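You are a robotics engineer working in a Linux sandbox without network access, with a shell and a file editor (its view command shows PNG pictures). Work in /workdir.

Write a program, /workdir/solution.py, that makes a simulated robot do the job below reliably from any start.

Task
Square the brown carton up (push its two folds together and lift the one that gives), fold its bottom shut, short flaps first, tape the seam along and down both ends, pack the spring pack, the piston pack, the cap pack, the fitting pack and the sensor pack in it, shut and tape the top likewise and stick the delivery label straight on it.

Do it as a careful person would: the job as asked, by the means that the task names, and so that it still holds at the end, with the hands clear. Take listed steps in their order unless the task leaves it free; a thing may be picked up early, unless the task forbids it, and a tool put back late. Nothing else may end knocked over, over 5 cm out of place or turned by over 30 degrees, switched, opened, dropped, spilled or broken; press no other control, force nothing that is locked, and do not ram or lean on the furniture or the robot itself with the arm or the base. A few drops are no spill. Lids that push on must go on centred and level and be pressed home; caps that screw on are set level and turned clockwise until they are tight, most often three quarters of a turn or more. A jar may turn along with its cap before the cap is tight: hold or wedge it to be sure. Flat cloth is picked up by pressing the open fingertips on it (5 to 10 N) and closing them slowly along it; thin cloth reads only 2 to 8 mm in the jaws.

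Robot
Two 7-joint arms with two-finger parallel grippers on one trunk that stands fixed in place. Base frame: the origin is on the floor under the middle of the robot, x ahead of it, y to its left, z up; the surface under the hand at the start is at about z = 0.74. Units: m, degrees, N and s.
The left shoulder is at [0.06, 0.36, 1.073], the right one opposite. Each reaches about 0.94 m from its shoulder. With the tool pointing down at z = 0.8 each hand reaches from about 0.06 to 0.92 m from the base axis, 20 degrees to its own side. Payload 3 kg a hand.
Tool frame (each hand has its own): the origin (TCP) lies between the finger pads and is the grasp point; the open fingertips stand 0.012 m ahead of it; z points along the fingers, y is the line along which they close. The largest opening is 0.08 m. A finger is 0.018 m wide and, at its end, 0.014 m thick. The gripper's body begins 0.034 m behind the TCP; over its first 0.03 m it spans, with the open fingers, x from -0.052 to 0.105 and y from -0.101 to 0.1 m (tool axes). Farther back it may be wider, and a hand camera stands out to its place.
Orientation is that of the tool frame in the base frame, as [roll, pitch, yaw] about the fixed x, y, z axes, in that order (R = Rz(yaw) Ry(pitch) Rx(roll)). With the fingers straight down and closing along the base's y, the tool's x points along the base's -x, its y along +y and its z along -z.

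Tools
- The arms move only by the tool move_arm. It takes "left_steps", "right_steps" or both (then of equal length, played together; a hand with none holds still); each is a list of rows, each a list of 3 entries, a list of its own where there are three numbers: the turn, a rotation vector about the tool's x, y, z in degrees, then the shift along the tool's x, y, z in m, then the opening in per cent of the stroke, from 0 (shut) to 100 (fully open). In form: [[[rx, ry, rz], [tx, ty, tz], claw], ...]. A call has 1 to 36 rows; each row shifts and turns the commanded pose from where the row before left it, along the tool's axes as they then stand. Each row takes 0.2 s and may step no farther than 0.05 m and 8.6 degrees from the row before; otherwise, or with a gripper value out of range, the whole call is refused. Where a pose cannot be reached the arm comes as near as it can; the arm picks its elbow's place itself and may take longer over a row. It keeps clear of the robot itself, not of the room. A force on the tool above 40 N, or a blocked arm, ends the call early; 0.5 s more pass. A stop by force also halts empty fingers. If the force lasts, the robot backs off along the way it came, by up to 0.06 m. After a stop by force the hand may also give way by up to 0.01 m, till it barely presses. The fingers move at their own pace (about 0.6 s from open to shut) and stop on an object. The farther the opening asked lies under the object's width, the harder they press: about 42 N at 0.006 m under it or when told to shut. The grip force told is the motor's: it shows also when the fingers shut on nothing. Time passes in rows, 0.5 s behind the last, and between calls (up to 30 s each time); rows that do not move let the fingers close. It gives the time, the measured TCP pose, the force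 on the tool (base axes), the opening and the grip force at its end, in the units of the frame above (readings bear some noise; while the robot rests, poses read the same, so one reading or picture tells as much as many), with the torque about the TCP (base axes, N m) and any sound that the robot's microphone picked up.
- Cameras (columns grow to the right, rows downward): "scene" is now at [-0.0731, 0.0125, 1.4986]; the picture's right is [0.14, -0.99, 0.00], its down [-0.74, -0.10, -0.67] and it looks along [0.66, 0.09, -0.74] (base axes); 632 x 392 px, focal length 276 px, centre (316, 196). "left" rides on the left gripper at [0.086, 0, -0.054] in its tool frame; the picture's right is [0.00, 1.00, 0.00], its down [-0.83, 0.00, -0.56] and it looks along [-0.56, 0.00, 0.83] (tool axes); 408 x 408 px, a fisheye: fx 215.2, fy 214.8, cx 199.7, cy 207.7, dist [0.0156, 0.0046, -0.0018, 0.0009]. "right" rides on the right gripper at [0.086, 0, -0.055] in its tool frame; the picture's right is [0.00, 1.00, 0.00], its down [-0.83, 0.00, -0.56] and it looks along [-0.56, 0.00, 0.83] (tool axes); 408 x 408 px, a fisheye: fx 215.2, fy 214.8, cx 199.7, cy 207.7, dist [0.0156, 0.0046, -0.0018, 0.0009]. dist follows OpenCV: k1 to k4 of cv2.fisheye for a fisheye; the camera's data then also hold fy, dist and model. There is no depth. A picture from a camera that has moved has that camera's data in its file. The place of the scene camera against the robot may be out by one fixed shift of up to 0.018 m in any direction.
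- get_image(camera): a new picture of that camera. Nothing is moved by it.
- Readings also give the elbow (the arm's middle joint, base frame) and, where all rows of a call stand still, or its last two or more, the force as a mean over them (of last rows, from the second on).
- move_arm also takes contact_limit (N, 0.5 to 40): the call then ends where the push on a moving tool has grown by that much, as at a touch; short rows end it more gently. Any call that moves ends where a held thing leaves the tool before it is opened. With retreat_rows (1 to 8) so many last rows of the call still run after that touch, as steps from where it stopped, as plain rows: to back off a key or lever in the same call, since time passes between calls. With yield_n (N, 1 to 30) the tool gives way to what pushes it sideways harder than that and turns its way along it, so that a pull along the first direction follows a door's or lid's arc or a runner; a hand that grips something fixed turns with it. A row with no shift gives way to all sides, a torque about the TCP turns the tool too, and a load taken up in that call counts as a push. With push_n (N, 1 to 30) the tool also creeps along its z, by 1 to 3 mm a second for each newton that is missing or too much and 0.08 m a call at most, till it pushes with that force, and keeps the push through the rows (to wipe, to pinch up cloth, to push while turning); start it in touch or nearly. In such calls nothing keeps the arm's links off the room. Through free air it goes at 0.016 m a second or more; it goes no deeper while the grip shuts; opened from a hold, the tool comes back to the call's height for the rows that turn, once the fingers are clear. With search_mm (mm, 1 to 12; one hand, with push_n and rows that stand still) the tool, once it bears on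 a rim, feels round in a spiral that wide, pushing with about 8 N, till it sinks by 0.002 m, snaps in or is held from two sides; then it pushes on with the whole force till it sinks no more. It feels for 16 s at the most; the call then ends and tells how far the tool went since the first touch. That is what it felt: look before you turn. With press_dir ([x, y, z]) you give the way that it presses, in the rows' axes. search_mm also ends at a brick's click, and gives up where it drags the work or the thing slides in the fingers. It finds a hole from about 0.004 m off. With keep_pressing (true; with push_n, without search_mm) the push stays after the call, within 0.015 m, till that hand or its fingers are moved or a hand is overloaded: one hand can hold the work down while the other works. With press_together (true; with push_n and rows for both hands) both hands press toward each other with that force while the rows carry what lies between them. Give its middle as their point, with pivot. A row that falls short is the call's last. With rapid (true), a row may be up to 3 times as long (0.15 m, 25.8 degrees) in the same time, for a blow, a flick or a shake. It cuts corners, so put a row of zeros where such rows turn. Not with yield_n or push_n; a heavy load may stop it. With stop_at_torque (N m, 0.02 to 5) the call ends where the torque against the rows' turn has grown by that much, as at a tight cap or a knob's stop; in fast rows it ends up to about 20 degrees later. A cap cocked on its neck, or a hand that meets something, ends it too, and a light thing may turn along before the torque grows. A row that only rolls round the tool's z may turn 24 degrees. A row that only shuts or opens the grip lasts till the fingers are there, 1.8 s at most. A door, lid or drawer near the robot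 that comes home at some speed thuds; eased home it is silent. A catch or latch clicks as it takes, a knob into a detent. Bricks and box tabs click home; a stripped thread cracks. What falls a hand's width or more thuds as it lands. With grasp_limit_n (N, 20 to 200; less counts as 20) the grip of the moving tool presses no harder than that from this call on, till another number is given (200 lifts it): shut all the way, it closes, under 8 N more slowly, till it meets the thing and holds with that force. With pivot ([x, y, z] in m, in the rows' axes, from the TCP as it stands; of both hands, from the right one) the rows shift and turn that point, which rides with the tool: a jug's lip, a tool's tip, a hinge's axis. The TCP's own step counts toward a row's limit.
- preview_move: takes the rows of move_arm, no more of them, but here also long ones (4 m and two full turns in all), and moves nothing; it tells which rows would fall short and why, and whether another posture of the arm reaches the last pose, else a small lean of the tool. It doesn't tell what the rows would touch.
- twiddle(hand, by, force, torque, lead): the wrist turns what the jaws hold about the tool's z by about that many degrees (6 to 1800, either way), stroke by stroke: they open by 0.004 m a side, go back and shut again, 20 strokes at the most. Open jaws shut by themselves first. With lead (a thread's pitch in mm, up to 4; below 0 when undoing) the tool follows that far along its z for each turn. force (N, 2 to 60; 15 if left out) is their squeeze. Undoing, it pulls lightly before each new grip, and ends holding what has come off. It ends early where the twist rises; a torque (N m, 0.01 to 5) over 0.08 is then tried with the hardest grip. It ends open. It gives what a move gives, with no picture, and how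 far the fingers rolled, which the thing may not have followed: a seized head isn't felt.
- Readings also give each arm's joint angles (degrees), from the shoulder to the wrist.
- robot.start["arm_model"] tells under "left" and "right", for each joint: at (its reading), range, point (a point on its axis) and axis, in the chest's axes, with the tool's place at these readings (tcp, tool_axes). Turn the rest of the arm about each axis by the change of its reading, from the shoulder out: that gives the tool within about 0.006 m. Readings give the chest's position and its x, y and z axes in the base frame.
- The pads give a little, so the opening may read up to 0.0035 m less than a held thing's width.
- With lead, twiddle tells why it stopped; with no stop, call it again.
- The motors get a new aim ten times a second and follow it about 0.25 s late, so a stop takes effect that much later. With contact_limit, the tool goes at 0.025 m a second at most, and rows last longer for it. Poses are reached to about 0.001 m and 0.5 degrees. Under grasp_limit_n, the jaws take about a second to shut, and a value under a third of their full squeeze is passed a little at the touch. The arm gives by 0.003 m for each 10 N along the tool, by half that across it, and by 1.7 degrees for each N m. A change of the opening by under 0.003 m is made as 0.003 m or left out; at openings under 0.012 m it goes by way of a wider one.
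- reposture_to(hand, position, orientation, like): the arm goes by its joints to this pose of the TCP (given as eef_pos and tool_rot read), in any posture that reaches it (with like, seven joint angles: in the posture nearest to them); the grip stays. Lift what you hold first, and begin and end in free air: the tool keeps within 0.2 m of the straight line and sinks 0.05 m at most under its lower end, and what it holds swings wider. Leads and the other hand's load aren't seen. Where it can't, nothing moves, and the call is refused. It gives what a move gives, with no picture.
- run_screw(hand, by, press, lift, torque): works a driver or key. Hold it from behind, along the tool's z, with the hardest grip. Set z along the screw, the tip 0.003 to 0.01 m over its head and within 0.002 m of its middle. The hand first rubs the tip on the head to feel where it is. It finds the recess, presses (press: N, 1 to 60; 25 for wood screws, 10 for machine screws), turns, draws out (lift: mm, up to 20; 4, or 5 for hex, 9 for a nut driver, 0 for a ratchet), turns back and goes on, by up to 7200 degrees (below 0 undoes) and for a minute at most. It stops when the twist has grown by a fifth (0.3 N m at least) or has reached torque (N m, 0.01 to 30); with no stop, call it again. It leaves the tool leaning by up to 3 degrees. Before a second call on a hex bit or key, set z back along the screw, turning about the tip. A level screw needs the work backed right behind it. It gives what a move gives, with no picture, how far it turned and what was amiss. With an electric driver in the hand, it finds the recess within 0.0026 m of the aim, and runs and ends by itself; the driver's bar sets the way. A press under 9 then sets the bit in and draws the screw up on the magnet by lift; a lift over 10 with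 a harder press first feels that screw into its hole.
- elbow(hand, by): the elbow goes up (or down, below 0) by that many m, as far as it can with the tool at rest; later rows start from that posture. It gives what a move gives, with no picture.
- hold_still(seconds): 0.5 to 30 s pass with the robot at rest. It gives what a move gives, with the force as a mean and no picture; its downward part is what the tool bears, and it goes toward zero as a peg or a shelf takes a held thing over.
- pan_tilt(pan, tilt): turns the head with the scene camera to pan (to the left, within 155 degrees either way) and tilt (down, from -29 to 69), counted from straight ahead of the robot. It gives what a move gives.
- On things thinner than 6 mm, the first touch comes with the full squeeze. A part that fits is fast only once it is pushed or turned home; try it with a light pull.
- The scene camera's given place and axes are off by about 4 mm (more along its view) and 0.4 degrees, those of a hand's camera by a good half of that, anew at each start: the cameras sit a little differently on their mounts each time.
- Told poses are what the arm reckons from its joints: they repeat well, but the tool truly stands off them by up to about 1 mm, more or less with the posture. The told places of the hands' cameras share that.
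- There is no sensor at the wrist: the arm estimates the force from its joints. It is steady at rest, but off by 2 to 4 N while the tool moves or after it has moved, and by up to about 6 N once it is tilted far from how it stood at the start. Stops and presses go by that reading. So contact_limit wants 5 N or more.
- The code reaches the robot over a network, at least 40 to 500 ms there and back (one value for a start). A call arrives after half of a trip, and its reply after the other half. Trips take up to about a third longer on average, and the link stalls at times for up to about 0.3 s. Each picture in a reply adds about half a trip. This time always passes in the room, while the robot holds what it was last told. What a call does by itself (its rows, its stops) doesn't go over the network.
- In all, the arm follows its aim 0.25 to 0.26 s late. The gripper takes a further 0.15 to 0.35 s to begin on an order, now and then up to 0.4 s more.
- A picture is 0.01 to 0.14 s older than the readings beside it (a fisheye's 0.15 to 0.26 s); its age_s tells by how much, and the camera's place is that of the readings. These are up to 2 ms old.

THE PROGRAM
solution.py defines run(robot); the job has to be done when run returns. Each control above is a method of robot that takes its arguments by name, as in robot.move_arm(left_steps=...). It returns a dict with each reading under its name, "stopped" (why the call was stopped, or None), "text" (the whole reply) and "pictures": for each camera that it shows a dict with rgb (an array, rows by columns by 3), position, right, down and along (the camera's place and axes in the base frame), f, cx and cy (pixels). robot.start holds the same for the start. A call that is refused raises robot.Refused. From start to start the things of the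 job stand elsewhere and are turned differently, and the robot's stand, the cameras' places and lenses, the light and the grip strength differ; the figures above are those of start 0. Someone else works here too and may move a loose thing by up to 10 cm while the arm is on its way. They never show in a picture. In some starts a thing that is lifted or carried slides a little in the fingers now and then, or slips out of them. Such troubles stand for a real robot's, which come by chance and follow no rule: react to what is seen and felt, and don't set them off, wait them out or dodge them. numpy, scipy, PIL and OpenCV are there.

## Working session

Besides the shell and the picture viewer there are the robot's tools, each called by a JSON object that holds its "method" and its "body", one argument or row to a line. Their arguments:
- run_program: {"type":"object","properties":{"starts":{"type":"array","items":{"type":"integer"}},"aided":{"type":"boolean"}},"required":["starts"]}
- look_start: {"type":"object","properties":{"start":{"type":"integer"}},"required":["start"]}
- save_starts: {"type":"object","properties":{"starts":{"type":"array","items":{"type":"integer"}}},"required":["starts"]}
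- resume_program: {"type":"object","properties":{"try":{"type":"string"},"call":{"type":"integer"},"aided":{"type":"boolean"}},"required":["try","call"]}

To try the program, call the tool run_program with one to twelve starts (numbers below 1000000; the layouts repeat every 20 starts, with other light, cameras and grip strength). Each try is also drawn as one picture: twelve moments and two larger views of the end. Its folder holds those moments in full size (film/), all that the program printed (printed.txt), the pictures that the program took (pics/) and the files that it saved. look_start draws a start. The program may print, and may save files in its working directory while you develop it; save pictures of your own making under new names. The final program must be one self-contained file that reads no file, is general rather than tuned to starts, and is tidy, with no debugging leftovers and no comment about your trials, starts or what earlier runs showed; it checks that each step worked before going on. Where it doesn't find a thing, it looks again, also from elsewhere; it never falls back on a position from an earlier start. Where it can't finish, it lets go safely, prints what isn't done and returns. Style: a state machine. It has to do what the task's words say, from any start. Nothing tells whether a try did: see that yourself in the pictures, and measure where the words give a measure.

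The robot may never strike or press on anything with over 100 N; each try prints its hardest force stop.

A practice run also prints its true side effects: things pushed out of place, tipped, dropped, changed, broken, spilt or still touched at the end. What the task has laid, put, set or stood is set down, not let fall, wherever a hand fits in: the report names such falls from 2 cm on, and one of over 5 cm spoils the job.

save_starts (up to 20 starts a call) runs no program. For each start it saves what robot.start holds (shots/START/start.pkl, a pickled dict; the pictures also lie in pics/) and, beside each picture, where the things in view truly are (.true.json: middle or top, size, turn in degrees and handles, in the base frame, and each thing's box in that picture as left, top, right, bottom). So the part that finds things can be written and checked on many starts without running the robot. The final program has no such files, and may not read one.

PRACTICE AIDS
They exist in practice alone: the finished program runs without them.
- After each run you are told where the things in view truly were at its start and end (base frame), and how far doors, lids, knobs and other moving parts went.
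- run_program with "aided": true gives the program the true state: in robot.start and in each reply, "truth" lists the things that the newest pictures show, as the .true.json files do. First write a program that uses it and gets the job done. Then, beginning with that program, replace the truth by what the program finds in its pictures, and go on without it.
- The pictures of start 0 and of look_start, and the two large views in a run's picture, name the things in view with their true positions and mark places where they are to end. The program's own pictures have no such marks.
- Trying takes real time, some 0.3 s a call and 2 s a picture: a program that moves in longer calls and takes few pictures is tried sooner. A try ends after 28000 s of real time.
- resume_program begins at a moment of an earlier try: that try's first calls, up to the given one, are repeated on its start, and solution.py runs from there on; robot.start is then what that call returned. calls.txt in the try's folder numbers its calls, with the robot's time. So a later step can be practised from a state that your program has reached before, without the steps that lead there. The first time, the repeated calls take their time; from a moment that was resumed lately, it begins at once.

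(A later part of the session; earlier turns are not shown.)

```bash
cd /workdir; cat src/20_poses.py src/30_arms.py
```

```text
# ------------------------------------------------------------- hand poses
#
# "box" is the spot of the standing carton, "upright" tells whether its top is up, and a side
# is 1 (left) or -1 (right). "wall" is the spot of the wall that the lying carton rests on.

TIP, HALF_FINGER = 0.0125, 0.009        # fingertip ahead of the TCP, half a finger's width
OPEN = 0.08
GRASP_DEPTH, PACKING_TILT = 0.003, 22   # tilted so, the hand's camera clears the box's wall
DOWN = aim(-Z, -X)
GUN_TILT = 17                           # the gun's handle then rests against the camera
GUN_GRIP = (-0.037, -0.016, 0.027)      # on the handle, in the lying gun's axes
ROLLER = vec(-0.1795, -0.034, -0.002)   # from the grip, in the axes of a hand square to the gun


def watching(target, azimuth, lean=30, distance=0.3):
    """An open hand that points at a target from a compass direction, its camera on the low side."""
    return Pose(target, aim(leaning(-heading(azimuth), lean), heading(azimuth)), OPEN).backed(distance)


def park_pose(box, side):
    return watching(box.point(0, 0, 0.11), box.yaw + side * 115, 34, 0.3)


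def wall_spot(flat):
    return Spot(*flat.point(0, WIDTH / 2)[:2], flat.yaw)


def ridge(wall, skew):
    """The fold that rises as the carton opens."""
    return wall.point(0, -LENGTH / 2 - WIDTH * cos(skew) - CARD * sin(skew), 2 * CARD + WIDTH * sin(skew))


def fold_stop(wall, skew, standoff=0.0):
    """Fingers against the fold that stays down; they yield as the wall beside them rises."""
    room = max(0.0, 0.036 - 0.055 * cos(skew) / sin(skew))
    at = wall.point(0, LENGTH / 2 + 0.001 + CARD * sin(skew) + room + standoff, 0.0015)
    return placing(vec(-HALF_FINGER, 0, 0.012), at, aim(-Z, wall.left), 0.045)


def fold_push(wall, skew, depth):
    """Fingers that push the rising fold toward the other and lift it by friction."""
    at = ridge(wall, skew) + wall.left * depth - 0.009 * Z
    return placing(vec(-HALF_FINGER, 0, 0.012), at, aim(-Z, -wall.left), 0.045)


def fold_nest(wall, skew, push, gap, roll=15, opening=0.06):
    """One finger behind the raised fold, the other over the upper wall."""
    depth = opening * sin(roll) - gap
    out = max(-max(depth - CARD * (1 + cos(skew)), 0) * sin(roll) / cos(roll), -depth * cos(skew) / sin(skew))
    at = ridge(wall, skew) + wall.left * (push - out) - depth * Z
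    return placing(vec(0, -opening / 2, TIP), at, aim(leaning(wall.left, roll), -wall.along), opening)


def hoist_pose(wall, skew):
    """Jaws over the near edge of the lying sleeve's upper flap."""
    at = wall.point(0.022 - SLEEVE / 2, -WIDTH * cos(skew), WIDTH * sin(skew) + 1.5 * CARD)
    return Pose(at, aim(wall.along, wall.left), 0.045)


def pinch_pose(box, upright, side, angle=0.0, skew=90.0, lift=0.0):
    """Jaws over the edge of a long flap; the two hands are staggered to clear each other."""
    crease = box.point(side * (0.034 + WIDTH / 2 * cos(skew)), side * WIDTH / 2 * sin(skew), HINGE[upright] + lift)
    up = Z * cos(angle) - side * box.left * sin(angle)
    face = side * box.left * cos(angle) + Z * sin(angle)
    return Pose(crease + 0.06 * up + CARD / 2 * face, aim(-up, -box.along))


def flap_pose(crease, inward, angle, axes, radius, standoff):
    """Open fingertips on the outer face of a flap."""
    face = -inward * cos(angle) + Z * sin(angle)
    tips = crease + radius * (inward * sin(angle) + Z * cos(angle))
    tips = tips + (CARD + standoff + HALF_FINGER * abs(axes[:, 0] @ face)) * face
    return Pose(tips, axes, OPEN).backed(TIP)


def short_flap_pose(box, upright, side, angle, standoff=0.0):
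    """The left hand takes the near short flap, the right hand the far one."""
    inward = side * box.along
    crease = box.point(-side * LENGTH / 2, 0, HINGE[upright] - SHORT_DROP)
    axes = aim(leaning(inward, 15 if side > 0 else 4), -box.along)
    return flap_pose(crease, inward, angle, axes, np.interp(angle, [70, 100], [0.055, 0.04]), standoff)


def long_flap_pose(box, upright, side, angle, standoff=0.0):
    inward = -side * box.left
    crease = box.point(-side * 0.045, side * WIDTH / 2, HINGE[upright])
    return flap_pose(crease, inward, angle, aim(leaning(inward, 47), box.left), 0.048, standoff)


def short_flaps_hold(box, upright, rise):
    """The shut fingers between the short flaps, the edge of the hand's body on both."""
    edge = box.point(0, -0.022, HINGE[upright] + rise)
    return placing(vec(-0.019, 0, -0.034), edge, aim(leaning(box.left, 45), box.left), 0.0)


def hug_pose(box, upright, side, gap):
    """The sides of the open fingers against a long wall, just under its crease."""
    at = box.point(0, side * (WIDTH / 2 + CARD + gap), HINGE[upright] - 0.02)
    return placing(vec(-HALF_FINGER, 0, 0.01), at, aim(leaning(-side * box.left, 9), side * box.left), OPEN)


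def seam_hold(box, upright, rise):
    """One fingertip on each long flap, at the near end."""
    at = box.point(-0.078, 0, HINGE[upright] + CARD + rise)
    opening = np.interp(rise, [0.012, 0.055], [0.055, OPEN])
    return placing(vec(HALF_FINGER, 0, TIP), at, aim(leaning(box.along, 20), -box.along), opening)


def edge_hold(box, upright, rise):
    """Both fingertips on the shut left flap, clear of the seam."""
    crease = box.point(0.02, WIDTH / 2, HINGE[upright])
    return flap_pose(crease, -box.left, 90, aim(leaning(-box.left, 35), box.left), 0.025, rise)


def gun_grasp(gun):
    return Pose(gun.point(*GUN_GRIP), aim(-Z, -gun.along) @ turn(Y, -GUN_TILT))


def gun_axes(box, lean):
    """The axes of a hand square to the gun, whose head points down and leans to the far end."""
    head = leaning(box.along, lean)
    return np.column_stack([-head, np.cross(box.left, -head), box.left])


def roller_pose(box, upright, along, rise, lean, roller=ROLLER):
    """The gun with its roller's axis so far along the seam and so high over the shut flaps."""
    axes = gun_axes(box, lean)
    return Pose(box.point(along, 0, HINGE[upright] + CARD + rise) - axes @ roller, axes @ turn(Y, -GUN_TILT))


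def squeeze_pose(middle, box, side, roll, gap):
    """Open fingertips on a long wall; roll turns the camera from up (0) over near (-90) to down."""
    tilt = np.interp(roll, [-180, -90, -30, 0], [-8, 0, 0, 10])
    axes = aim(-side * box.left, Z * cos(roll) + box.along * sin(roll)) @ turn(Y, -tilt)
    reach = TIP * cos(tilt) + HALF_FINGER * abs(sin(tilt))
    return Pose(middle + side * box.left * (WIDTH / 2 + CARD + gap + reach), axes, OPEN)


def pack_grasp(pack, spot, turned, tilt):
    """Jaws on a pack's upper edge; turned by 0 or 180 they take it across its width."""
    camera = heading(spot.yaw + turned)
    size = pack.length if turned % 180 else pack.width
    return Pose(spot.point(0, 0, pack.height - GRASP_DEPTH), aim(leaning(camera, tilt), camera), min(OPEN, size + 0.018))


def packing_pose(box, pack, along, left, floor, pitch):
    """A held pack just over a floor in the box; pitch points the fingers to the near end."""
    axes = turn(box.left, pitch) @ aim(leaning(-box.left, PACKING_TILT), -box.left)
    rise = 0.003 + (pack.height - GRASP_DEPTH) * cos(pitch) + pack.width / 2 * sin(pitch)
    return Pose(box.point(along, left, floor + rise), axes)


def label_jaw(label, height, forward, up, slope, opening):
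    """The lower fingertip at a place counted from the label's first fold; the fingers slope down."""
    axes = aim(leaning(label.along, 90 - slope), label.left)
    at = label.point(forward - LABEL_PANEL / 2, 0, height + up)
    return placing(vec(0, math.copysign(opening / 2, -axes[2, 1]), TIP), at, axes, opening)


def label_press(label, height, along):
    """Two fingertips side by side on the label, the hand leaning over its far end."""
    return placing(vec(HALF_FINGER, 0, TIP), label.point(along, 0, height),
                   aim(leaning(-label.along, 25), label.along), 0.03)


# ------------------------------------------------------------------ motion

TWIST_MIDDLE = {"left": -45, "right": 45}


def swing_twist(hand, axes):
    """Splits an orientation into the lean of the fingers and the wrist's turn within its range."""
    axis = np.cross(-Z, axes[:, 2])
    size = np.linalg.norm(axis)
    swing = axis / max(size, 1e-9) * math.degrees(math.atan2(size, -axes[2, 2]))
    camera = turn(swing, -1) @ axes[:, 0]
    twist = math.degrees(math.atan2(-camera[1], -camera[0]))
    return np.append(swing, TWIST_MIDDLE[hand] + wrap(twist - TWIST_MIDDLE[hand]))


def between(hand, first, last, count):
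    """Even steps from one pose to another that never wind the wrist past its range."""
    places = np.linspace(first.at, last.at, count + 1)[1:]
    angles = np.linspace(swing_twist(hand, first.axes), swing_twist(hand, last.axes), count + 1)[1:]
    opening = first.opening if last.opening is None else last.opening
    return [Pose(at, turn(a[:3], 1) @ turn(Z, a[3]) @ DOWN, opening) for at, a in zip(places, angles)]


def steps_needed(hand, first, last, step):
    change = swing_twist(hand, last.axes) - swing_twist(hand, first.axes)
    turning = np.linalg.norm(change[:3]) + abs(change[3])
    return max(1, math.ceil(np.linalg.norm(last.at - first.at) / step), math.ceil(turning / 8.4))


def row(first, last):
    """The row of move_arm that leads from one pose to the next."""
    return [Rotation.from_matrix(first.axes.T @ last.axes).as_rotvec(degrees=True).tolist(),
            ((last.at - first.at) @ first.axes).tolist(), float(np.clip(100 * last.opening / OPEN, 0, 100))]


def deviation(first, last):
    turned = Rotation.from_matrix(first.axes.T @ last.axes).magnitude()
    return np.linalg.norm(first.at - last.at), math.degrees(turned)


class Trouble(Exception):
    """A step did not go as it should."""


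class Arms:
    """Leads the hands through poses and keeps track of where they were last told to be."""

    def __init__(self, robot):
        self.robot, self.reading = robot, robot.start
        self.aims = {hand: self.pose(hand) for hand in HANDS}
        self.easy_posture = {hand: self.reading[f"{hand}_joint angles"] for hand in HANDS}
        self.casts = {}

    def pose(self, hand):
        axes = Rotation.from_euler("xyz", self.reading[f"{hand}_tool_rot"], degrees=True).as_matrix()
        return Pose(vec(*self.reading[f"{hand}_eef_pos"]), axes, self.reading[f"{hand}_opening"])

    def force(self, hand):
        return vec(*self.reading[f"{hand}_ft_force"])

    def opening(self, hand):
        return self.reading[f"{hand}_opening"]

    def resync(self, hand):
        self.aims[hand] = self.pose(hand).opened(self.aims[hand].opening)

    def move(self, ways, step=0.045, **options):
        """Plays equally long lists of poses, given by hand. True if a contact limit ended it."""
        hands, stations = list(ways), list(zip(*ways.values()))
        while stations:
            steps = [tuple(self.aims[hand] for hand in hands)]
            for station in stations:
                legs = list(zip(hands, steps[-1], station))
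                count = max(steps_needed(*leg, step * 1.01) for leg in legs)
                steps += zip(*(between(*leg, count) for leg in legs))
            if self.play(dict(zip(hands, zip(*steps[:37]))), options):
                return True
            stations = steps[37:]
        return False

    def lead(self, hand, *poses, **options):
        return self.move({hand: poses}, **options)

    def lead_both(self, way, **options):
        """Plays the poses that a function gives for the left (1) and the right (-1) side."""
        return self.move({hand: way(SIDE[hand]) for hand in HANDS}, **options)

    def play(self, ways, options):
        rows = {f"{hand}_steps": [row(*leg) for leg in zip(way, way[1:])] for hand, way in ways.items()}
        self.aims.update({hand: way[-1] for hand, way in ways.items()})
        self.reading = self.robot.move_arm(**rows, **options)
        stop = self.reading["stopped"]
        short = [hand for hand in ways if any(f"{hand} hand out of reach" in key for key in self.reading)]
        misses = {hand: deviation(self.aims[hand], self.pose(hand)) for hand in HANDS}
        for hand, (shift, turned) in misses.items():
            strayed = np.linalg.norm(self.force(hand)) < 4 + 1000 * max(0, shift - 0.004) and (shift > 0.003 or turned > 2.5)
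            if stop or hand in short or strayed:
                self.resync(hand)
        if stop and ("contact_limit" not in options or "left the tool" in stop):
            raise Trouble(stop)
        if not stop and any(misses[hand][0] > 0.02 or misses[hand][1] > 8 for hand in ways):
            raise Trouble("a hand did not get to its pose")
        return bool(stop)

    def jaws(self, hands, opening, force=200):
        """Opens or shuts the jaws and waits till they are there or hold something."""
        for _ in range(3):
            self.move({hand: [self.aims[hand].opened(opening)] * 3 for hand in hands}, grasp_limit_n=force)
            if all(abs(self.opening(hand) - opening) < 0.002 and opening > 0
                   or self.reading[f"{hand}_gripper_force"] > 12 for hand in hands):
                return

    def grip(self, hands, size, tolerance, force=200):
        self.jaws(hands, 0.0, force)
        if any(abs(self.opening(hand) - size) > tolerance for hand in hands):
            raise Trouble("the jaws did not close on what they were to hold")

    def ease(self, hand):
        """Brings an arm whose joints have drifted back to a plain, elbow-up posture."""
        joints = self.reading[f"{hand}_joint angles"]
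        if abs(joints[2]) < 40 and abs(joints[4]) < 100 and joints[5] > 5:
            return
        try:
            self.reading = self.robot.reposture_to(
                hand=hand, position=self.reading[f"{hand}_eef_pos"],
                orientation=self.reading[f"{hand}_tool_rot"], like=self.easy_posture[hand])
        except self.robot.Refused:
            self.reading = self.robot.elbow(hand=hand, by=0.15)
        self.resync(hand)

    def look(self, *hands):
        """A view from each of the hands, in which the other hand is masked as well."""
        self.move({hand: [self.aims[hand]] for hand in hands})
        views = []
        for hand in hands:
            view = View(self.robot.get_image(camera=hand)["pictures"][hand], self.pose(hand))
            view.hide(hand_faces(self.pose(HANDS[1 - HANDS.index(hand)]), HAND_PARTS))
            if hand not in self.casts:
                self.casts[hand] = view.table_cast()
            views.append(view.balance(self.casts[hand]))
        return views
```

```bash
cd /workdir; cat src/40_scene.py dev/plant.py dev/layouts.py dev/tv.py
```

```text
# ---------------------------------------------------------------- planning

SHOULDER = {hand: vec(0.06, 0.36 * SIDE[hand], 1.073) for hand in HANDS}
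WRIST, ARM_REACH = 0.207, 0.795         # wrist behind the TCP, and its reach from the shoulder


@functools.lru_cache
def hand_points(opening):
    """Points along the edges of all parts of a hand, in the tool's axes."""
    faces = hand_faces(Pose(vec(0, 0, 0), np.eye(3)), list(HAND_PARTS) + finger_parts(opening)).reshape(-1, 6, 4, 3)
    edges = [np.linspace(a, b, 2 + int(np.linalg.norm(b - a) / 0.02))
             for face in faces[:, :4].reshape(-1, 4, 3) for a, b in zip(face, np.roll(face, 1, 0))]
    return np.unique(np.vstack(edges).round(4), axis=0)


def clearance(points, blocks):
    return min((block.clearance(points) for block in blocks), default=1.0)


def hand_clearance(pose, blocks):
    opening = OPEN if pose.opening is None else round(pose.opening, 3)
    return clearance(hand_points(opening) @ pose.axes.T + pose.at, blocks)


def reach_margin(hand, pose):
    """How far the wrist stays inside its reach; none if it would have to turn too far."""
    wrist = pose.backed(WRIST).at - SHOULDER[hand]
    twist = swing_twist(hand, pose.axes)[3] - math.degrees(math.atan2(wrist[1], wrist[0]))
    return ARM_REACH - np.linalg.norm(wrist) if abs(twist - TWIST_MIDDLE[hand]) < 155 else -1.0


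def safest(options, margins, cost, enough):
    """Of the options whose margins all suffice the cheapest, else the one that lacks least."""
    best, best_margin = None, -math.inf
    for option in sorted(options, key=cost):
        margin = enough
        for value in margins(option):
            margin = min(margin, value)
            if margin <= best_margin:
                break
        else:
            best, best_margin = option, margin
            if margin >= enough:
                break
    return best, best_margin


def spots(xs, ys, yaws):
    return [Spot(*values) for values in itertools.product(xs, ys, yaws)]


class Scene:
    """Where the things on the table were last seen, and where there is room to work."""

    def __init__(self):
        self.area = self.leaflet = self.gun = self.label = None
        self.packs = dict.fromkeys(PACKS)       # those that are not yet packed
        self.carton = None                      # its spot and its faces

    def survey(self, views):
        """Finds the table, the leaflet and the flat carton; True if they are all there."""
        area = table_area(views)
        self.leaflet, flat = find_leaflet(views, area), find_flat(views)
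        if not self.leaflet or not flat:
            return False
        self.area = area * (GROUND_X[:, None] < self.leaflet[0])
        self.carton = flat, flat_block(flat).faces()
        return True

    def update(self, views):
        """Finds the loose things anew and returns the packs that the views show."""
        views = [copy.copy(view) for view in views]

        def hide(faces):
            for view in views:
                view.hide(faces)
        self.gun = find_gun(views, self.gun) or self.gun
        for block in gun_blocks(self.gun) if self.gun else ():
            hide(block.faces())
        self.label = find_label(views, self.area, self.label) or self.label
        for block in self.feeder_blocks():
            hide(block.faces())
        hide(self.carton[1])
        seen = []
        for pack in sorted(self.packs, key=lambda p: p.colour == WHITE):
            spot = find_pack(views, pack, self.area, self.packs[pack])
            if spot and self.table_margin(spot.point()[None]) > 0:
                self.packs[pack] = spot
                hide(pack.block(spot).faces())
                seen.append(pack)
        return seen

    def table_margin(self, points):
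        """How far the points stay inside the table's usable part."""
        inside = cv2.distanceTransform(self.area.astype(np.uint8), cv2.DIST_L2, 3) * CELL
        cells = (points[:, 1::-1] - (GROUND_Y[0], GROUND_X[0])) / CELL
        return sample(inside, cells).min()

    def feeder_blocks(self):
        return [feeder_block(self.label), label_block(self.label, FEEDER[2])] if self.label else []

    def fixtures(self):
        """What has to stay in its place."""
        return self.feeder_blocks() + list(gun_blocks(self.gun)) + leaflet_blocks(*self.leaflet)

    def obstacles(self, but=None):
        packs = [pack.block(spot) for pack, spot in self.packs.items() if spot and pack != but]
        return packs + [bounds(*self.carton)] + self.fixtures()

    def opening_spot(self):
        """Where the flat carton has room to be opened."""
        fixtures, now = self.fixtures(), self.carton[0]

        def margins(flat):
            wall = wall_spot(flat)
            yield self.table_margin(wall.point()[None]) - 0.07
            yield reach_margin("left", fold_stop(wall, 2))
            yield clearance(flat_block(flat).rim(0), fixtures)
            yield clearance(edge_points(lying_faces(wall, 122)).reshape(-1, 3), fixtures)
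            for pose in (fold_push(wall, 2, -0.008), fold_nest(wall, 10, -0.02, 0.012), fold_stop(wall, 88, 0.01)):
                yield hand_clearance(pose, fixtures) + 0.004
        options = spots(np.arange(0.56, 0.72, 0.01), np.arange(-0.36, -0.04, 0.01), (0, -8, 8))
        return safest(options, margins, lambda s: abs(s.x - 0.59) + abs(s.y - now.y) + 0.003 * abs(s.yaw), 0.015)[0]

    def work_spot(self):
        """Where the standing carton is folded, turned over and packed."""
        fixtures = self.fixtures()

        def margins(box):
            yield self.table_margin(box.point()[None]) - 0.08
            yield reach_margin("left", packing_pose(box, PACKS[0], -0.04, -0.015, 0.007, 0)) - 0.012
            yield clearance(Standing(box, True, left=-45, right=-45).faces().reshape(-1, 3), fixtures) - 0.01
            for side in (1, -1):
                for pose in (squeeze_pose(box.point(-0.045, 0, 0.165), box, side, -180, 0.015),
                             squeeze_pose(box.point(0.05, 0, 0.168), box, side, -90, 0.015),
                             squeeze_pose(box.point(0.045, 0, 0.092), box, side, 0, 0.015),
                             long_flap_pose(box, True, side, -42, 0.02), short_flap_pose(box, True, side, 0, 0.012)):
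                    yield hand_clearance(pose, fixtures) + 0.005
        options = spots(np.arange(0.55, 0.67, 0.01), np.arange(-0.3, -0.04, 0.01), (0,))
        return safest(options, margins, lambda s: s.distance(Spot(0.58, -0.18, 0)), 0.015)[0]

    def taping_spot(self):
        """Where the gun gets at both ends; the nearer the robot, the more the box has to turn."""
        fixtures = self.fixtures()

        def margins(box):
            yield self.table_margin(box.point(-0.078)[None]) - 0.01
            yield clearance(Standing(box, True, 90, 90, 90, 90).faces().reshape(-1, 3), fixtures) - 0.03
            far = roller_pose(box, True, 0.145, -0.055, 8)
            yield reach_margin("right", far)
            yield hand_clearance(far, leaflet_blocks(*self.leaflet)) + 0.005
            yield clearance(box.point(0.245, 0, 0.145)[None], fixtures) + 0.005
        options = [Spot(x, y, np.interp(x, [0.53, 0.65], [28, 16]))
                   for x in np.arange(0.53, 0.66, 0.01) for y in np.arange(-0.26, -0.1, 0.01)]
        return safest(options, margins, lambda s: s.distance(Spot(0.6, -0.2, 0)), 0.015)[0]

    def work_zones(self):
        """The room that the carton and the hands at work on it will take up."""
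        now, flat, work = self.carton[0], self.opening_spot(), self.work_spot()
        way = [flat_block(Spot(*values)) for values in np.linspace(now, flat, 4)[1:]]
        return way + [Block(flat, (-0.135, 0.135), (-0.25, 0.255), (0, 0.001)),
                      Block(self.taping_spot(), (-0.17, 0.19), span(0.23), (0, 0.001)),
                      Block(work, (-0.17, 0.19), span(0.28), (0, 0.2))]

    def grasp(self, pack, spot, blocks, for_packing):
        """The best way to take a pack, as (turn, tilt), or None."""
        def margins(option):
            pose = pack_grasp(pack, spot, *option)
            yield reach_margin("left", pose)
            yield hand_clearance(pose, blocks)

        def cost(option):
            twist = swing_twist("left", pack_grasp(pack, spot, *option).axes)[3]
            return abs(option[1] - 10) + 30 * (option[0] % 180 > 0) + abs(twist) / 10
        turns = (0, 180) if for_packing or pack.length > 0.07 else (0, 90, 180, 270)
        tilts = (PACKING_TILT,) if for_packing else (0, PACKING_TILT, 40, -20)
        option, margin = safest(itertools.product(turns, tilts), margins, cost, 0.008)
        return option if margin > 0.003 else None

    def staging_spot(self, pack, grasp, zones):
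        """A place outside the zones from which the pack can be packed, or None."""
        now, blocks = self.packs[pack], self.obstacles(pack)
        later = self.blocks_at_packing(pack) + zones[-1:]

        def margins(spot):
            block, pose = pack.block(spot), pack_grasp(pack, spot, *grasp)
            yield min(zone.gap(block) for zone in zones)
            yield min(other.gap(block) for other in blocks) - 0.015
            yield self.table_margin(block.rim()) - 0.01
            yield reach_margin("left", pose)
            yield hand_clearance(pose, blocks)
            yield 1.0 if self.grasp(pack, spot, later, True) else -1.0
        places = [s for s in spots(np.arange(0.38, 0.86, 0.02), np.arange(-0.05, 0.5, 0.02), (0,))
                  if clearance(s.point()[None], zones + blocks) > 0.025 and self.table_margin(s.point()[None]) > 0.03]
        options = [s._replace(yaw=now.yaw + turned) for s in places for turned in range(-180, 180, 45)]
        spot, margin = safest(options, margins, lambda s: s.distance(now) + abs(s.yaw - now.yaw) / 1500, 0.01)
        return spot if margin > 0.003 else None

    def blocks_at_packing(self, pack):
        """What will stand on the table when it is the pack's turn, but for the box."""
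        later = PACKS[PACKS.index(pack) + 1:]
        return [p.block(spot) for p, spot in self.packs.items() if p in later] + self.fixtures()

    def in_the_way(self, pack, zones):
        spot = self.packs[pack]
        return (any(zone.gap(pack.block(spot)) < 0 for zone in zones)
                or not self.grasp(pack, spot, self.blocks_at_packing(pack) + zones[-1:], True))

    def drag(self, pack):
        """Fingertips on a hemmed-in pack and the shift that draws it into the open, or None."""
        spot, blocks = self.packs[pack], self.obstacles(pack)

        def margins(option):
            pose, shift = option
            block = pack.block(Spot(*(spot.point() + shift)[:2], spot.yaw))
            yield min(reach_margin("left", pose), reach_margin("left", pose.shifted(shift)) - 0.02) + 0.02
            yield self.table_margin(block.rim())
            yield min(fixture.gap(block) for fixture in self.fixtures()) - 0.01
            yield min(other.gap(block) for other in blocks) / 3 + 0.016
            yield min(hand_clearance(p, blocks) for p in (pose, pose.shifted(shift))) + 0.012
        options = [(Pose(spot.point(0, 0, pack.height) + 0.005 * heading(way),
                         aim(leaning(heading(camera), 8), heading(camera)), 0.004).backed(TIP), 0.055 * heading(way))
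                   for way in range(0, 360, 30) for camera in range(0, 360, 45)]
        option, margin = safest(options, margins, lambda o: o[1][0], 0.03)
        return option if margin > 0.012 else None

    def route(self, hand, start, goal, load=0.0):
        """Up, across over all that stands on the table, and down; a load hangs so far below."""
        blocks = self.obstacles()
        for height in np.arange(max(start.at[2], goal.at[2]), 1.17, 0.02):
            way = [start.at_height(height), goal.at_height(height)]
            poses = between(hand, *way, 12)
            below = np.array([p.at + 0.05 * heading(a) - load * Z for p in poses for a in range(0, 360, 45)])
            if min(hand_clearance(p, blocks) for p in poses) > 0.015 and (not load or clearance(below, blocks) > 0.01):
                break
        return way + [goal]


__name__='x'
exec(open('/workdir/dev/layouts.py').read())
for f in ('20_poses','30_arms','40_scene'): exec(open(f'/workdir/src/{f}.py').read())
def scene(L):
    s=Scene(); s.leaflet=L['leaflet']; s.gun=L['gun']; s.label=L['label']; s.packs=dict(L['packs']); s.carton=(L['flat'],flat_block(L['flat']).faces())
    t=L['table']; g=ground(0); loc=t.spot.local(g)
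    s.area=((loc[...,0]>t.along[0])&(loc[...,1]>t.left[0])&(loc[...,1]<t.left[1])&(g[...,0]<s.leaflet[0])).astype(np.uint8)
    return s
_safest=safest; M=[]
def safest(*a):
    r=_safest(*a); M.append(r[1]); return r
ims=[]
for k in (map(int,sys.argv[1:]) if sys.argv[1:] else range(20)):
    L=layout(k); s=scene(L); t0=time.time(); M.clear()
    o,w,t=s.opening_spot(),s.work_spot(),s.taping_spot(); print(k,*[np.round(x,2) for x in (o,w,t)],np.round(M,3),'%.1fs'%(time.time()-t0),end=' ')
    im=plan(k,L); zones=s.work_zones()
    for z in zones[3:]: poly(im,z,(255,150,255))
    for it in range(12):
        todo=[p for p in s.packs if s.in_the_way(p,zones)]
        if not todo: break
        for p in todo:
            g=s.grasp(p,s.packs[p],s.obstacles(p),False); to=g and s.staging_spot(p,g,zones)
            if to: print(p.name[:3],g,end=' '); break
        else:
            for p in todo:
                d=s.drag(p)
                if d: to=Spot(*(s.packs[p].point()+d[1])[:2],s.packs[p].yaw); print('DRAG',p.name[:3],end=' '); break
            else: print('STUCK',[p.name for p in todo],end=' '); break
        cv2.line(im,P(s.packs[p].point()),P(to.point()),COL[p]); s.packs[p]=to
    for p,sp in s.packs.items(): cv2.fillPoly(im,[np.array([P(q) for q in p.block(sp).faces()[5]])],COL[p])
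    print('%.1fs'%(time.time()-t0)); ims.append(im)
save(ims,4,s=.85)
exec(open('/workdir/dev/tv.py').read())
SH={0:(0,0),1:(.15,-.1),2:(.05,-.05),3:(.15,-.05),4:(.1,.05),5:(0,-.1),6:(.1,-.15),7:(-.05,-.05),8:(.1,-.1),9:(.1,-.05),10:(0,0),11:(.05,-.15),12:(-.05,0),13:(.05,-.05),14:(0,-.1),15:(.1,-.05),16:(.1,-.1),17:(.05,0),18:(.1,0),19:(.05,-.1)}
FOOT=[.82,.972,.848,.968,.924,.848,.912,.752,.932,.892,.836,.88,.768,.888,.82,.916,.944,.908,.944,.908]
def layout(k):
    T=truth_of(k); sx,sy=SH[k]; c=T.get('brown carton')
    flat=Spot(*(vec(*c['centre'])+.08*heading(c['yaw']))[:2],c['yaw']+90) if c else find_flat([v.balance(v.table_cast()) for v in shot(k)])
    l=T['delivery label']
    return dict(table=Block(Spot(sx,sy,0),(.39,1.09),(-.83,.47),(-.1,0)),leaflet=(FOOT[k],-.38+sy,.04+sy),flat=flat,gun=Spot(.594+sx,-.478+sy,5),label=Spot(*l['centre'][:2],l['yaw']+90),packs={p:Spot(*T[p.name]['centre'][:2],T[p.name]['yaw']) for p in PACKS})
COL=dict(zip(PACKS,[(200,200,0),(0,0,255),(120,120,120),(0,160,0),(255,120,0)]))
def P(p): return (int((0.55-p[1])*400),int((1.12-p[0])*400))
def poly(im,b,c,t=1): cv2.polylines(im,[np.array([P(p) for p in b.faces()[5]])],True,c,t)
def plan(k,L):
    im=np.full((340,540,3),255,np.uint8)
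    poly(im,L['table'],(0,0,0)); f,a,b=L['leaflet']; poly(im,Block(Spot(0,0,0),(f,f+.1),(a,b),(0,0)),(150,150,150))
    poly(im,flat_block(L['flat']),(160,100,30),2); [poly(im,b,(255,0,0)) for b in gun_blocks(L['gun'])]
    poly(im,feeder_block(L['label']),(0,0,0),2); poly(im,label_block(L['label'],.075),(0,0,0))
    for p,s in L['packs'].items(): poly(im,p.block(s),COL[p],2)
    cv2.drawMarker(im,P((.6,-.17)),(255,0,255)); cv2.putText(im,str(k),(5,30),0,1,(0,0,0),2)
    return im
if __name__=='__main__':
    save([plan(k,layout(k)) for k in range(20)],4,s=.85)
import pickle,glob,json,time,sys
exec(open('/workdir/src/00_base.py').read()+open('/workdir/src/10_vision.py').read())
def hand_pose(p,o):
    Rc=np.column_stack([-np.array(p['down']),p['right'],p['along']]); R=Rc@turn(Y,34.25)
    return Pose(np.array(p['position'])-R@vec(0.0858,0,-0.0546),R,o)
def truth_of(k):
    T={}
    for f in glob.glob(f'/workdir/shots/{k%20}/pics/*.true.json'):
        d=json.load(open(f)); d=d if isinstance(d,list) else d.get('things',d)
        for t in d: T[t['name']]=t
    return T
def shot(k):
    s=pickle.load(open(f'/workdir/shots/{k}/start.pkl','rb'))
    return [View(s['pictures'][h],hand_pose(s['pictures'][h],.08)) for h in HANDS]
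def draw(view,models,gain=1.4):
    im=cv2.resize(np.clip(view.picture['rgb']*gain*(0.6+0.4*view.free[...,None]),0,255).astype(np.uint8),None,fx=2,fy=2,interpolation=cv2.INTER_CUBIC)
    for faces in models:
        for o in view.project(np.concatenate([faces[:,:,None],edge_points(faces,6)],2)).reshape(len(faces),-1,2):
            cv2.polylines(im,[np.round((o*2+0.5)*16).astype(np.int32)],True,(0,255,255),1,cv2.LINE_AA,4)
    return im
def save(ims,cols,f='/workdir/v/a.png',s=1):
    ims=list(ims)
    while len(ims)%cols: ims.append(0*ims[0])
    im=np.vstack([np.hstack(ims[i:i+cols]) for i in range(0,len(ims),cols)])
    cv2.imwrite(f,cv2.resize(im,None,fx=s,fy=s,interpolation=cv2.INTER_AREA)[...,::-1])
def err(s,t,dy=0,per=180,off=0):
    if s is None: return 'NONE'
    if t is None: return '?'
    c=vec(*t['centre'])+off*heading(t['yaw'])
    return '%.0f,%.0f,%.0f'%((s.x-c[0])*1e3,(s.y-c[1])*1e3,wrap(s.yaw-t['yaw']-dy,per))
```

View /workdir/v/a.png

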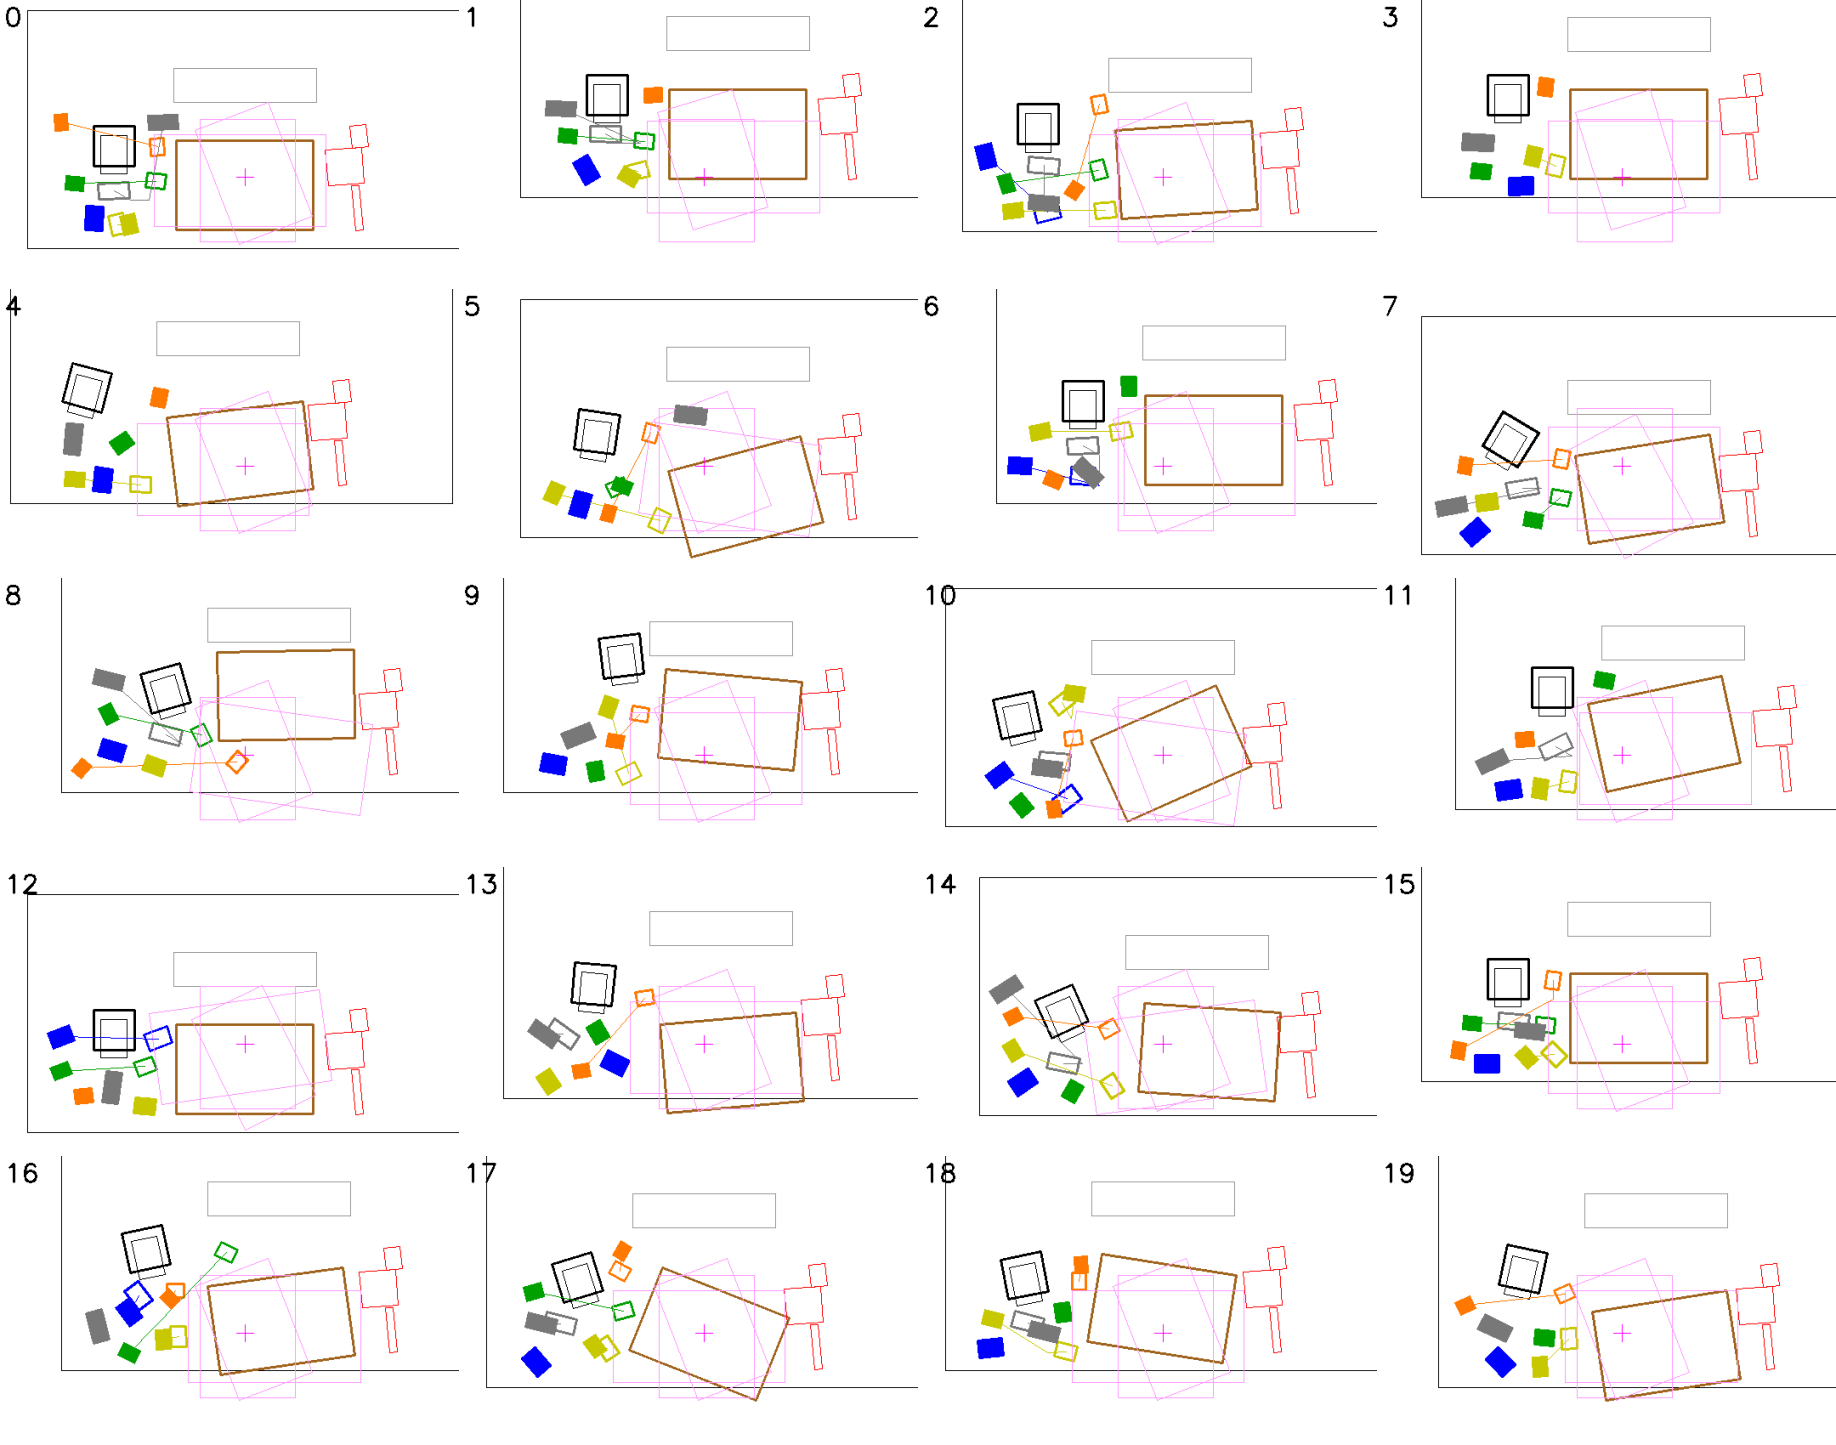

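```bash
cd /workdir/dev; for f in ex5 ex7 ex9 ex11 ex12 ex13; do echo "#### $f"; cat $f.py; done
```

```text
#### ex5
a=V(cd(-84),sd(-84),0); bb=np.cross(Z,a)
RR=frame(-Z,-a)
def corner(c,t): return c+a*(0.12+0.16*cd(t)+0.0035*sd(t))+Z*(0.007+0.16*sd(t))
def nest(c,t,da=0,g=0.002,ro=10,o=0.06):
    y=-a*cd(ro)+Z*sd(ro); z=-Z*cd(ro)-a*sd(ro); R=np.column_stack([np.cross(y,z),y,z])
    d=o*sd(ro)-g
    s=max(-max(d-0.0035*(1+cd(t)),0)*sd(ro)/cd(ro),-d*cd(t)/sd(t)) if t<125 else 0.006
    E=corner(c,t)+a*(s-da)-Z*d
    return (E-R@V(0,-o/2,0.0125),R,o)
def left(c,t):
    e=c-a*(0.12+0.001+0.0035*sd(t)+max(0,0.036-0.055*cd(t)/max(sd(t),0.01)))+0.0015*Z
    return (e-RR@V(-0.009,0,0.012),RR,0.045)
RO=frame(-Z,a)
def side(c,t,da=0,dz=0.009): return (corner(c,t)-a*da-dz*Z-RO@V(-0.009,0,0.012),RO,0.045)
def main(robot):
    b=Bot(robot)
    c=V(0.562,-0.138,0.74)
    b.go(left=up(left(c,2),0.12*Z-0.005*a),right=up(side(c,2,-0.006),0.1*Z)); b.look('scene')
    b.go(left=up(left(c,2),-0.005*a),right=side(c,2,-0.006),step=0.02); allang(b,'down')
    for t,d in ((2,0.015),(2,0.026),(2.5,0.026),(3,0.026),(4,0.026),(6,0.026),(10,0.022),(20,0.014),(30,0.008),(45,0.005),(30,0),(15,0),(10,-0.01)):
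        b.go(right=side(c,t,d),left=left(c,2),step=0.008); allang(b,'squeeze %g %g'%(t,d))
    b.go(right=[up(side(c,10,-0.02),0.08*Z),up(nest(c,10,-0.02),0.08*Z),nest(c,10,-0.02,0.012,15),nest(c,10,0,0.012,15)]); allang(b,'nest')
    for t0_,t1 in ((10,30),(30,50),(50,60),(60,70),(70,80),(80,90)):
        ts=np.arange(t0_+2,t1+1,2)
        b.go(right=[nest(c,t,0.005,np.interp(t,[10,40,80,90],[0.012,0.004,0.002,-0.004]),15) for t in ts],left=[left(c,t) for t in ts]); allang(b,'lift %d'%t1)
    b.look('scene','s0')
    b.go(left=up(left(c,90),-0.03*a)); allang(b,'left off')
    b.go(left=up(left(c,90),-0.2*a+0.25*Z))
    cc=lambda t: c+a*np.interp(t,[120,170],[0,0.16])
    for t0_,t1 in ((90,105),(105,120),(120,135),(135,150),(150,165),(165,174)):
        ts=np.arange(t0_+3,t1+1,3)
        b.go(right=[nest(cc(t),t,0.002,np.interp(t,[90,120],[-0.004,-0.002]),np.interp(t,[110,150],[15,4]),np.interp(t,[120,150],[0.06,0.06])) for t in ts]); allang(b,'over %d'%t1)
        if t1 in (135,174): b.look('scene','s%d'%t1)
    cc=lambda t: c+a*np.interp(t,[120,170],[0.06,0.16])
    for t0_,t1 in ((174,150),(150,135),(135,120),(120,105),(105,90)):
        ts=np.arange(t0_-3,t1-1,-3)
        b.go(right=[nest(cc(t),t,-0.01,0.0,4) for t in ts]); allang(b,'back %d'%t1)
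    b.go(right=up(nest(cc(90),90,-0.01,0,4),0.1*Z+0.1*a)); b.look('scene','s2'); allang(b,'released')
#### ex7
def carton(b):
    for t in b.last['truth']:
        if 'carton' in t['name']: print('  ',t['name'][13:],t.get('centre'),t.get('now'),t.get('pivot'),t.get('axis'),t.get('yaw'),t.get('tilt'))
def main(robot):
    b=Bot(robot)
    c=V(0.566,-0.161,0.74); a=V(cd(-84),sd(-84),0); f=np.cross(Z,a); t=74.2
    s=a*cd(t)+Z*sd(t)
    B=c+0.16*s+0.00525*Z           # middle of the back wall
    P=B-f*(0.1305-0.022)
    R=frame(f,-a)
    b.go(right=[(V(0.55,-0.3,1.1),DOWN),(V(0.5,-0.6,1.1),DOWN)],left=[(V(0.55,0.15,1.08),yawR(-84)),(V(0.5,-0.1,1.08),yawR(-84),0.04)])
    b.go(left=[(P-0.05*f+0.1*Z,frame(f-Z,-a)),(P-0.05*f,R)]); b.show('before'); b.look('scene','s0')
    b.go(left=(P,R),step=0.02); allang(b,'in')
    b.grip('left',0,grasp_limit_n=60); allang(b,'grip')
    W=[]
    for th in (0,15,30,45,60,75,90):
        z=0.74+0.24*sd(th)+0.16*cd(th)+0.04
        W.append((V(np.interp(th,[0,90],[P[0],0.62]),np.interp(th,[0,90],[P[1],-0.13]),z),rot(-a,th)@R))
    b.go(left=W[:2],step=0.02); b.look('scene','s1'); allang(b,'lifted')
    b.go(left=W[2:],step=0.03); allang(b,'hanging'); b.wait(1); b.show('hang')
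    R2=frame(-Z,-X); C=V(0.62,-0.13,0)
    P2=C+0.08*sd(t)*Y+0.00175*Y-0.08*cd(t)*(-X)*1+Z*(0.74+0.261-0.022)
    b.go(left=(P2+0.03*Z,R2)); allang(b,'yawed')
    b.go(left=(P2,R2),step=0.006); allang(b,'down'); b.show()
    b.grip('left',0.04)
    b.go(left=(P2+0.06*Z,R2)); b.go(left=(P2+0.06*Z+0.2*Y,R2)); b.look('scene','s2'); allang(b,'free'); carton(b)
#### ex9
def main(robot):
    b=Bot(robot)
    C=V(0.617,-0.131,0.918)
    def both(th,off=0.0,**k):
        return dict(left=flat_pose(C-0.12*X,X,th,off=off,**k),right=flat_pose(C+0.12*X,-X,th,off=off,**k))
    def sweep(t0,t1,**k):
        W=[both(t,r=np.interp(t,[70,100],[0.055,0.04]),**k) for t in np.linspace(t0,t1,2+int(abs(t1-t0)/8))]
        b.go(left=[w['left'] for w in W],right=[w['right'] for w in W],step=0.012); allang(b,'fold %d'%t1)
    G=both(0,0.012)
    b.go(left=[(V(0.5,0.12,1.1),DOWN,0.08),up(G['left'],0.08*Z)],right=[(V(0.65,-0.4,1.1),yawR(60),0.08),(V(0.7,-0.3,1.1),yawR(150),0.08),up(G['right'],0.08*Z)])
    b.go(**G,step=0.02); b.look('scene','s0'); allang(b,'beside'); b.show()
    sweep(0,20); sweep(20,45); sweep(45,70); sweep(70,90); b.show()
    sweep(90,30); sweep(30,90)
    for i in range(3): b.wait(6); allang(b,'hold')
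    sweep(90,30); b.wait(5); b.look('scene'); allang(b,'rest')
    sweep(30,100); b.look('scene','s1'); sweep(100,30)
    G=both(30)
    b.go(left=[up(G['left'],0.1*Z),(V(0.5,0.15,1.1),yawR(-45))],right=[up(G['right'],0.1*Z),(V(0.65,-0.4,1.1),yawR(90))]); b.look('scene','s9'); allang(b,'free')
#### ex11
def main(robot):
    b=Bot(robot)
    C=V(0.6125,-0.133,0.922); a=V(cd(4),sd(4),0); w=V(-sd(4),cd(4),0)
    RH=frame(-Z*cd(45)+w*sd(45),w)
    def H(dz,back=0.0): return (C-0.022*w+dz*Z-RH@V(-0.019,0,-0.034)-back*RH[:,2],RH,0.0)
    def F(th,off=0.0,r=0.048): return long_pose(C+0.08*w-0.045*a,-w,th,r=r,lean=50,off=off)
    def G(th,off=0.0,r=0.048): return long_pose(C-0.08*w+0.045*a,w,th,r=r,lean=50,off=off)
    b.go(right=[(V(0.6,-0.35,1.12),yawR(0),0.0),(V(0.6,-0.25,1.12),yawR(-60)),H(0.12)],left=[(V(0.55,0.2,1.05),yawR(-80)),up(F(-46,0.03),0.03*w+0.04*Z),F(-46,0.02)])
    b.go(right=H(0.07)); b.look('scene','s0'); allang(b,'above')
    for dz in (0.05,0.04,0.03,0.02,0.01,0.004,0.0):
        b.go(right=H(dz),step=0.006); allang(b,'H %g'%dz)
    b.look('scene','s1'); b.show()
    t0=-46
    for t in (-10,10,25,40,55):
        b.go(left=[F(x) for x in np.linspace(t0,t,5)[1:]],step=0.012); allang(b,'F %d'%t); t0=t
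    b.look('scene','s2')
    b.go(right=H(0.0,0.09),step=0.02); allang(b,'H out')
    for t in (70,85,90):
        b.go(left=[F(x) for x in np.linspace(t0,t,3)[1:]],step=0.012); allang(b,'F %d'%t); t0=t
    b.look('scene','s3')
    # right long flap, camera up
    def G(th,off=0.0,r=0.05):
        n=-w*cd(th)+Z*sd(th); R=frame(-Z*cd(50)+w*sd(50),w)
        P=C-0.08*w+0.045*a+r*(w*sd(th)+Z*cd(th))+(0.0035+off+0.009*abs(R[:,0]@n))*n
        return (P-0.0125*R[:,2],R,0.08)
    b.go(right=[up(H(0.0,0.09),-0.12*w+0.02*Z),up(G(-46,0.03),-0.05*w+0.03*Z),G(-46,0.02)]); b.look('scene','s4'); allang(b,'G beside')
    t0=-46
    for t in (-10,25,55,75,90):
        b.go(right=[G(x) for x in np.linspace(t0,t,5)[1:]],step=0.012); allang(b,'G %d'%t); t0=t
    b.look('scene','s5'); b.show()
    b.go(left=[F(x) for x in (80,70,60,50,40)]+[F(30,0.02),up(F(30,0.02),0.1*w+0.05*Z)],right=[G(x) for x in (80,70,60,50,40)]+[G(30,0.02),up(G(30,0.02),-0.1*w+0.05*Z)],step=0.02)
    b.look('scene','s6'); allang(b,'free'); carton(b)
#### ex12
def main(robot):
    b=Bot(robot)
    C=V(0.6145,-0.140,0.9255); a=V(cd(5.6),sd(5.6),0); w=V(-sd(5.6),cd(5.6),0)
    RL=frame(-Z*cd(25)+a*sd(25),-a)
    def K(dz,o,s=-0.085): return (C+s*a+dz*Z-RL@V(0.009,0,0.0125),RL,o)
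    u=V(cd(5),sd(5),0); g=V(0.644,-0.528,0.767)-0.037*u-0.016*np.cross(Z,u); R=frame(-Z,-u)
    b.go(left=[(V(0.52,0.05,1.1),yawR(-40),0.08),K(0.10,0.08)],right=[(V(0.62,-0.42,1.05),yawR(-30),0.05),(g+0.15*Z,R,0.05)])
    b.go(right=[(g+0.03*Z,R),(g,R)]); b.grip('right',0,grasp_limit_n=200); ft(b,'right','gripped')
    b.go(right=(g+0.02*Z,R),step=0.005); b.go(right=(g+0.3*Z,R)); ft(b,'right','lifted')
    b.look('scene')
    for dz,o in ((0.055,0.08),(0.04,0.07),(0.025,0.06),(0.012,0.055),(0.004,0.055),(0,0.055),(-0.003,0.055)):
        b.go(left=K(dz,o),step=0.008); allang(b,'K %g'%dz)
    b.look('scene','s0'); b.look('left','s1')
    c=C+0.15*a-0.055*Z
    b.go(right=[gun(c-0.25*w+0.1*Z,-a,10),gun(c+0.1*Z,-a,10),gun(c,-a,10)]); b.show(); b.look('scene','s2'); allang(b,'ready'); print(b.truth('red tape gun'))
    b.look('left','s3')
#### ex13
def main(robot):
    b=Bot(robot); b.cmd['right'][2]=0; b.cmd['left'][2]=0.055
    C=V(0.6145,-0.1405,0.9255); a=V(cd(5.6),sd(5.6),0); w=V(-sd(5.6),cd(5.6),0)
    RL=frame(-Z*cd(25)+a*sd(25),-a)
    def K(dz,o,s=-0.085): return (C+s*a+dz*Z-RL@V(0.009,0,0.0125),RL,o)
    b.go(left=K(-0.008,0.055),step=0.004)
    c=C+0.15*a-0.055*Z
    p,R=b.cmd['right'][:2]
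    b.go(right=[(p-0.08*Z,R),gun2(V(0.66,-0.38,0.88),-a,5),gun2(c-0.15*w+0.01*a,-a,5),gun2(c,-a,5)]); b.look('scene'); allang(b,'ready'); print(b.truth('red tape gun'))
    def G(s,dz,lam): return gun2(C+s*a+dz*Z,-a,lam)
    for s in (0.135,0.130,0.125):
        b.go(right=G(s,-0.055,5),step=0.004); ft(b,'right','wall %g'%s)
    print(b.truth('red tape gun'))
    for dz in (-0.04,-0.02,-0.005):
        b.go(right=G(0.125,dz,5),step=0.006); ft(b,'right','up %g'%dz)
    for s,dz in ((0.122,0.004),(0.117,0.008),(0.10,0.007),(0.08,0.007),(0.05,0.007)):
        b.go(right=G(s,dz,8),step=0.006); ft(b,'right','top %g'%s)
    b.look('scene','s0'); allang(b,'top'); print(b.truth('red tape gun'))
    b.go(left=[K(0.03,0.055),up(K(0.08,0.055),-0.03*a+0.1*w)]); allang(b,'left off')
    b.go(left=cam_pose(C+0.2*w+0.06*Z+0.02*a,C+0.08*a,w+Z)); b.look('left','s1'); b.look('scene','s2'); allang(b,'looked'); b.show()
    print([t for t in b.last['truth'] if 'tape' in t['name']])
```

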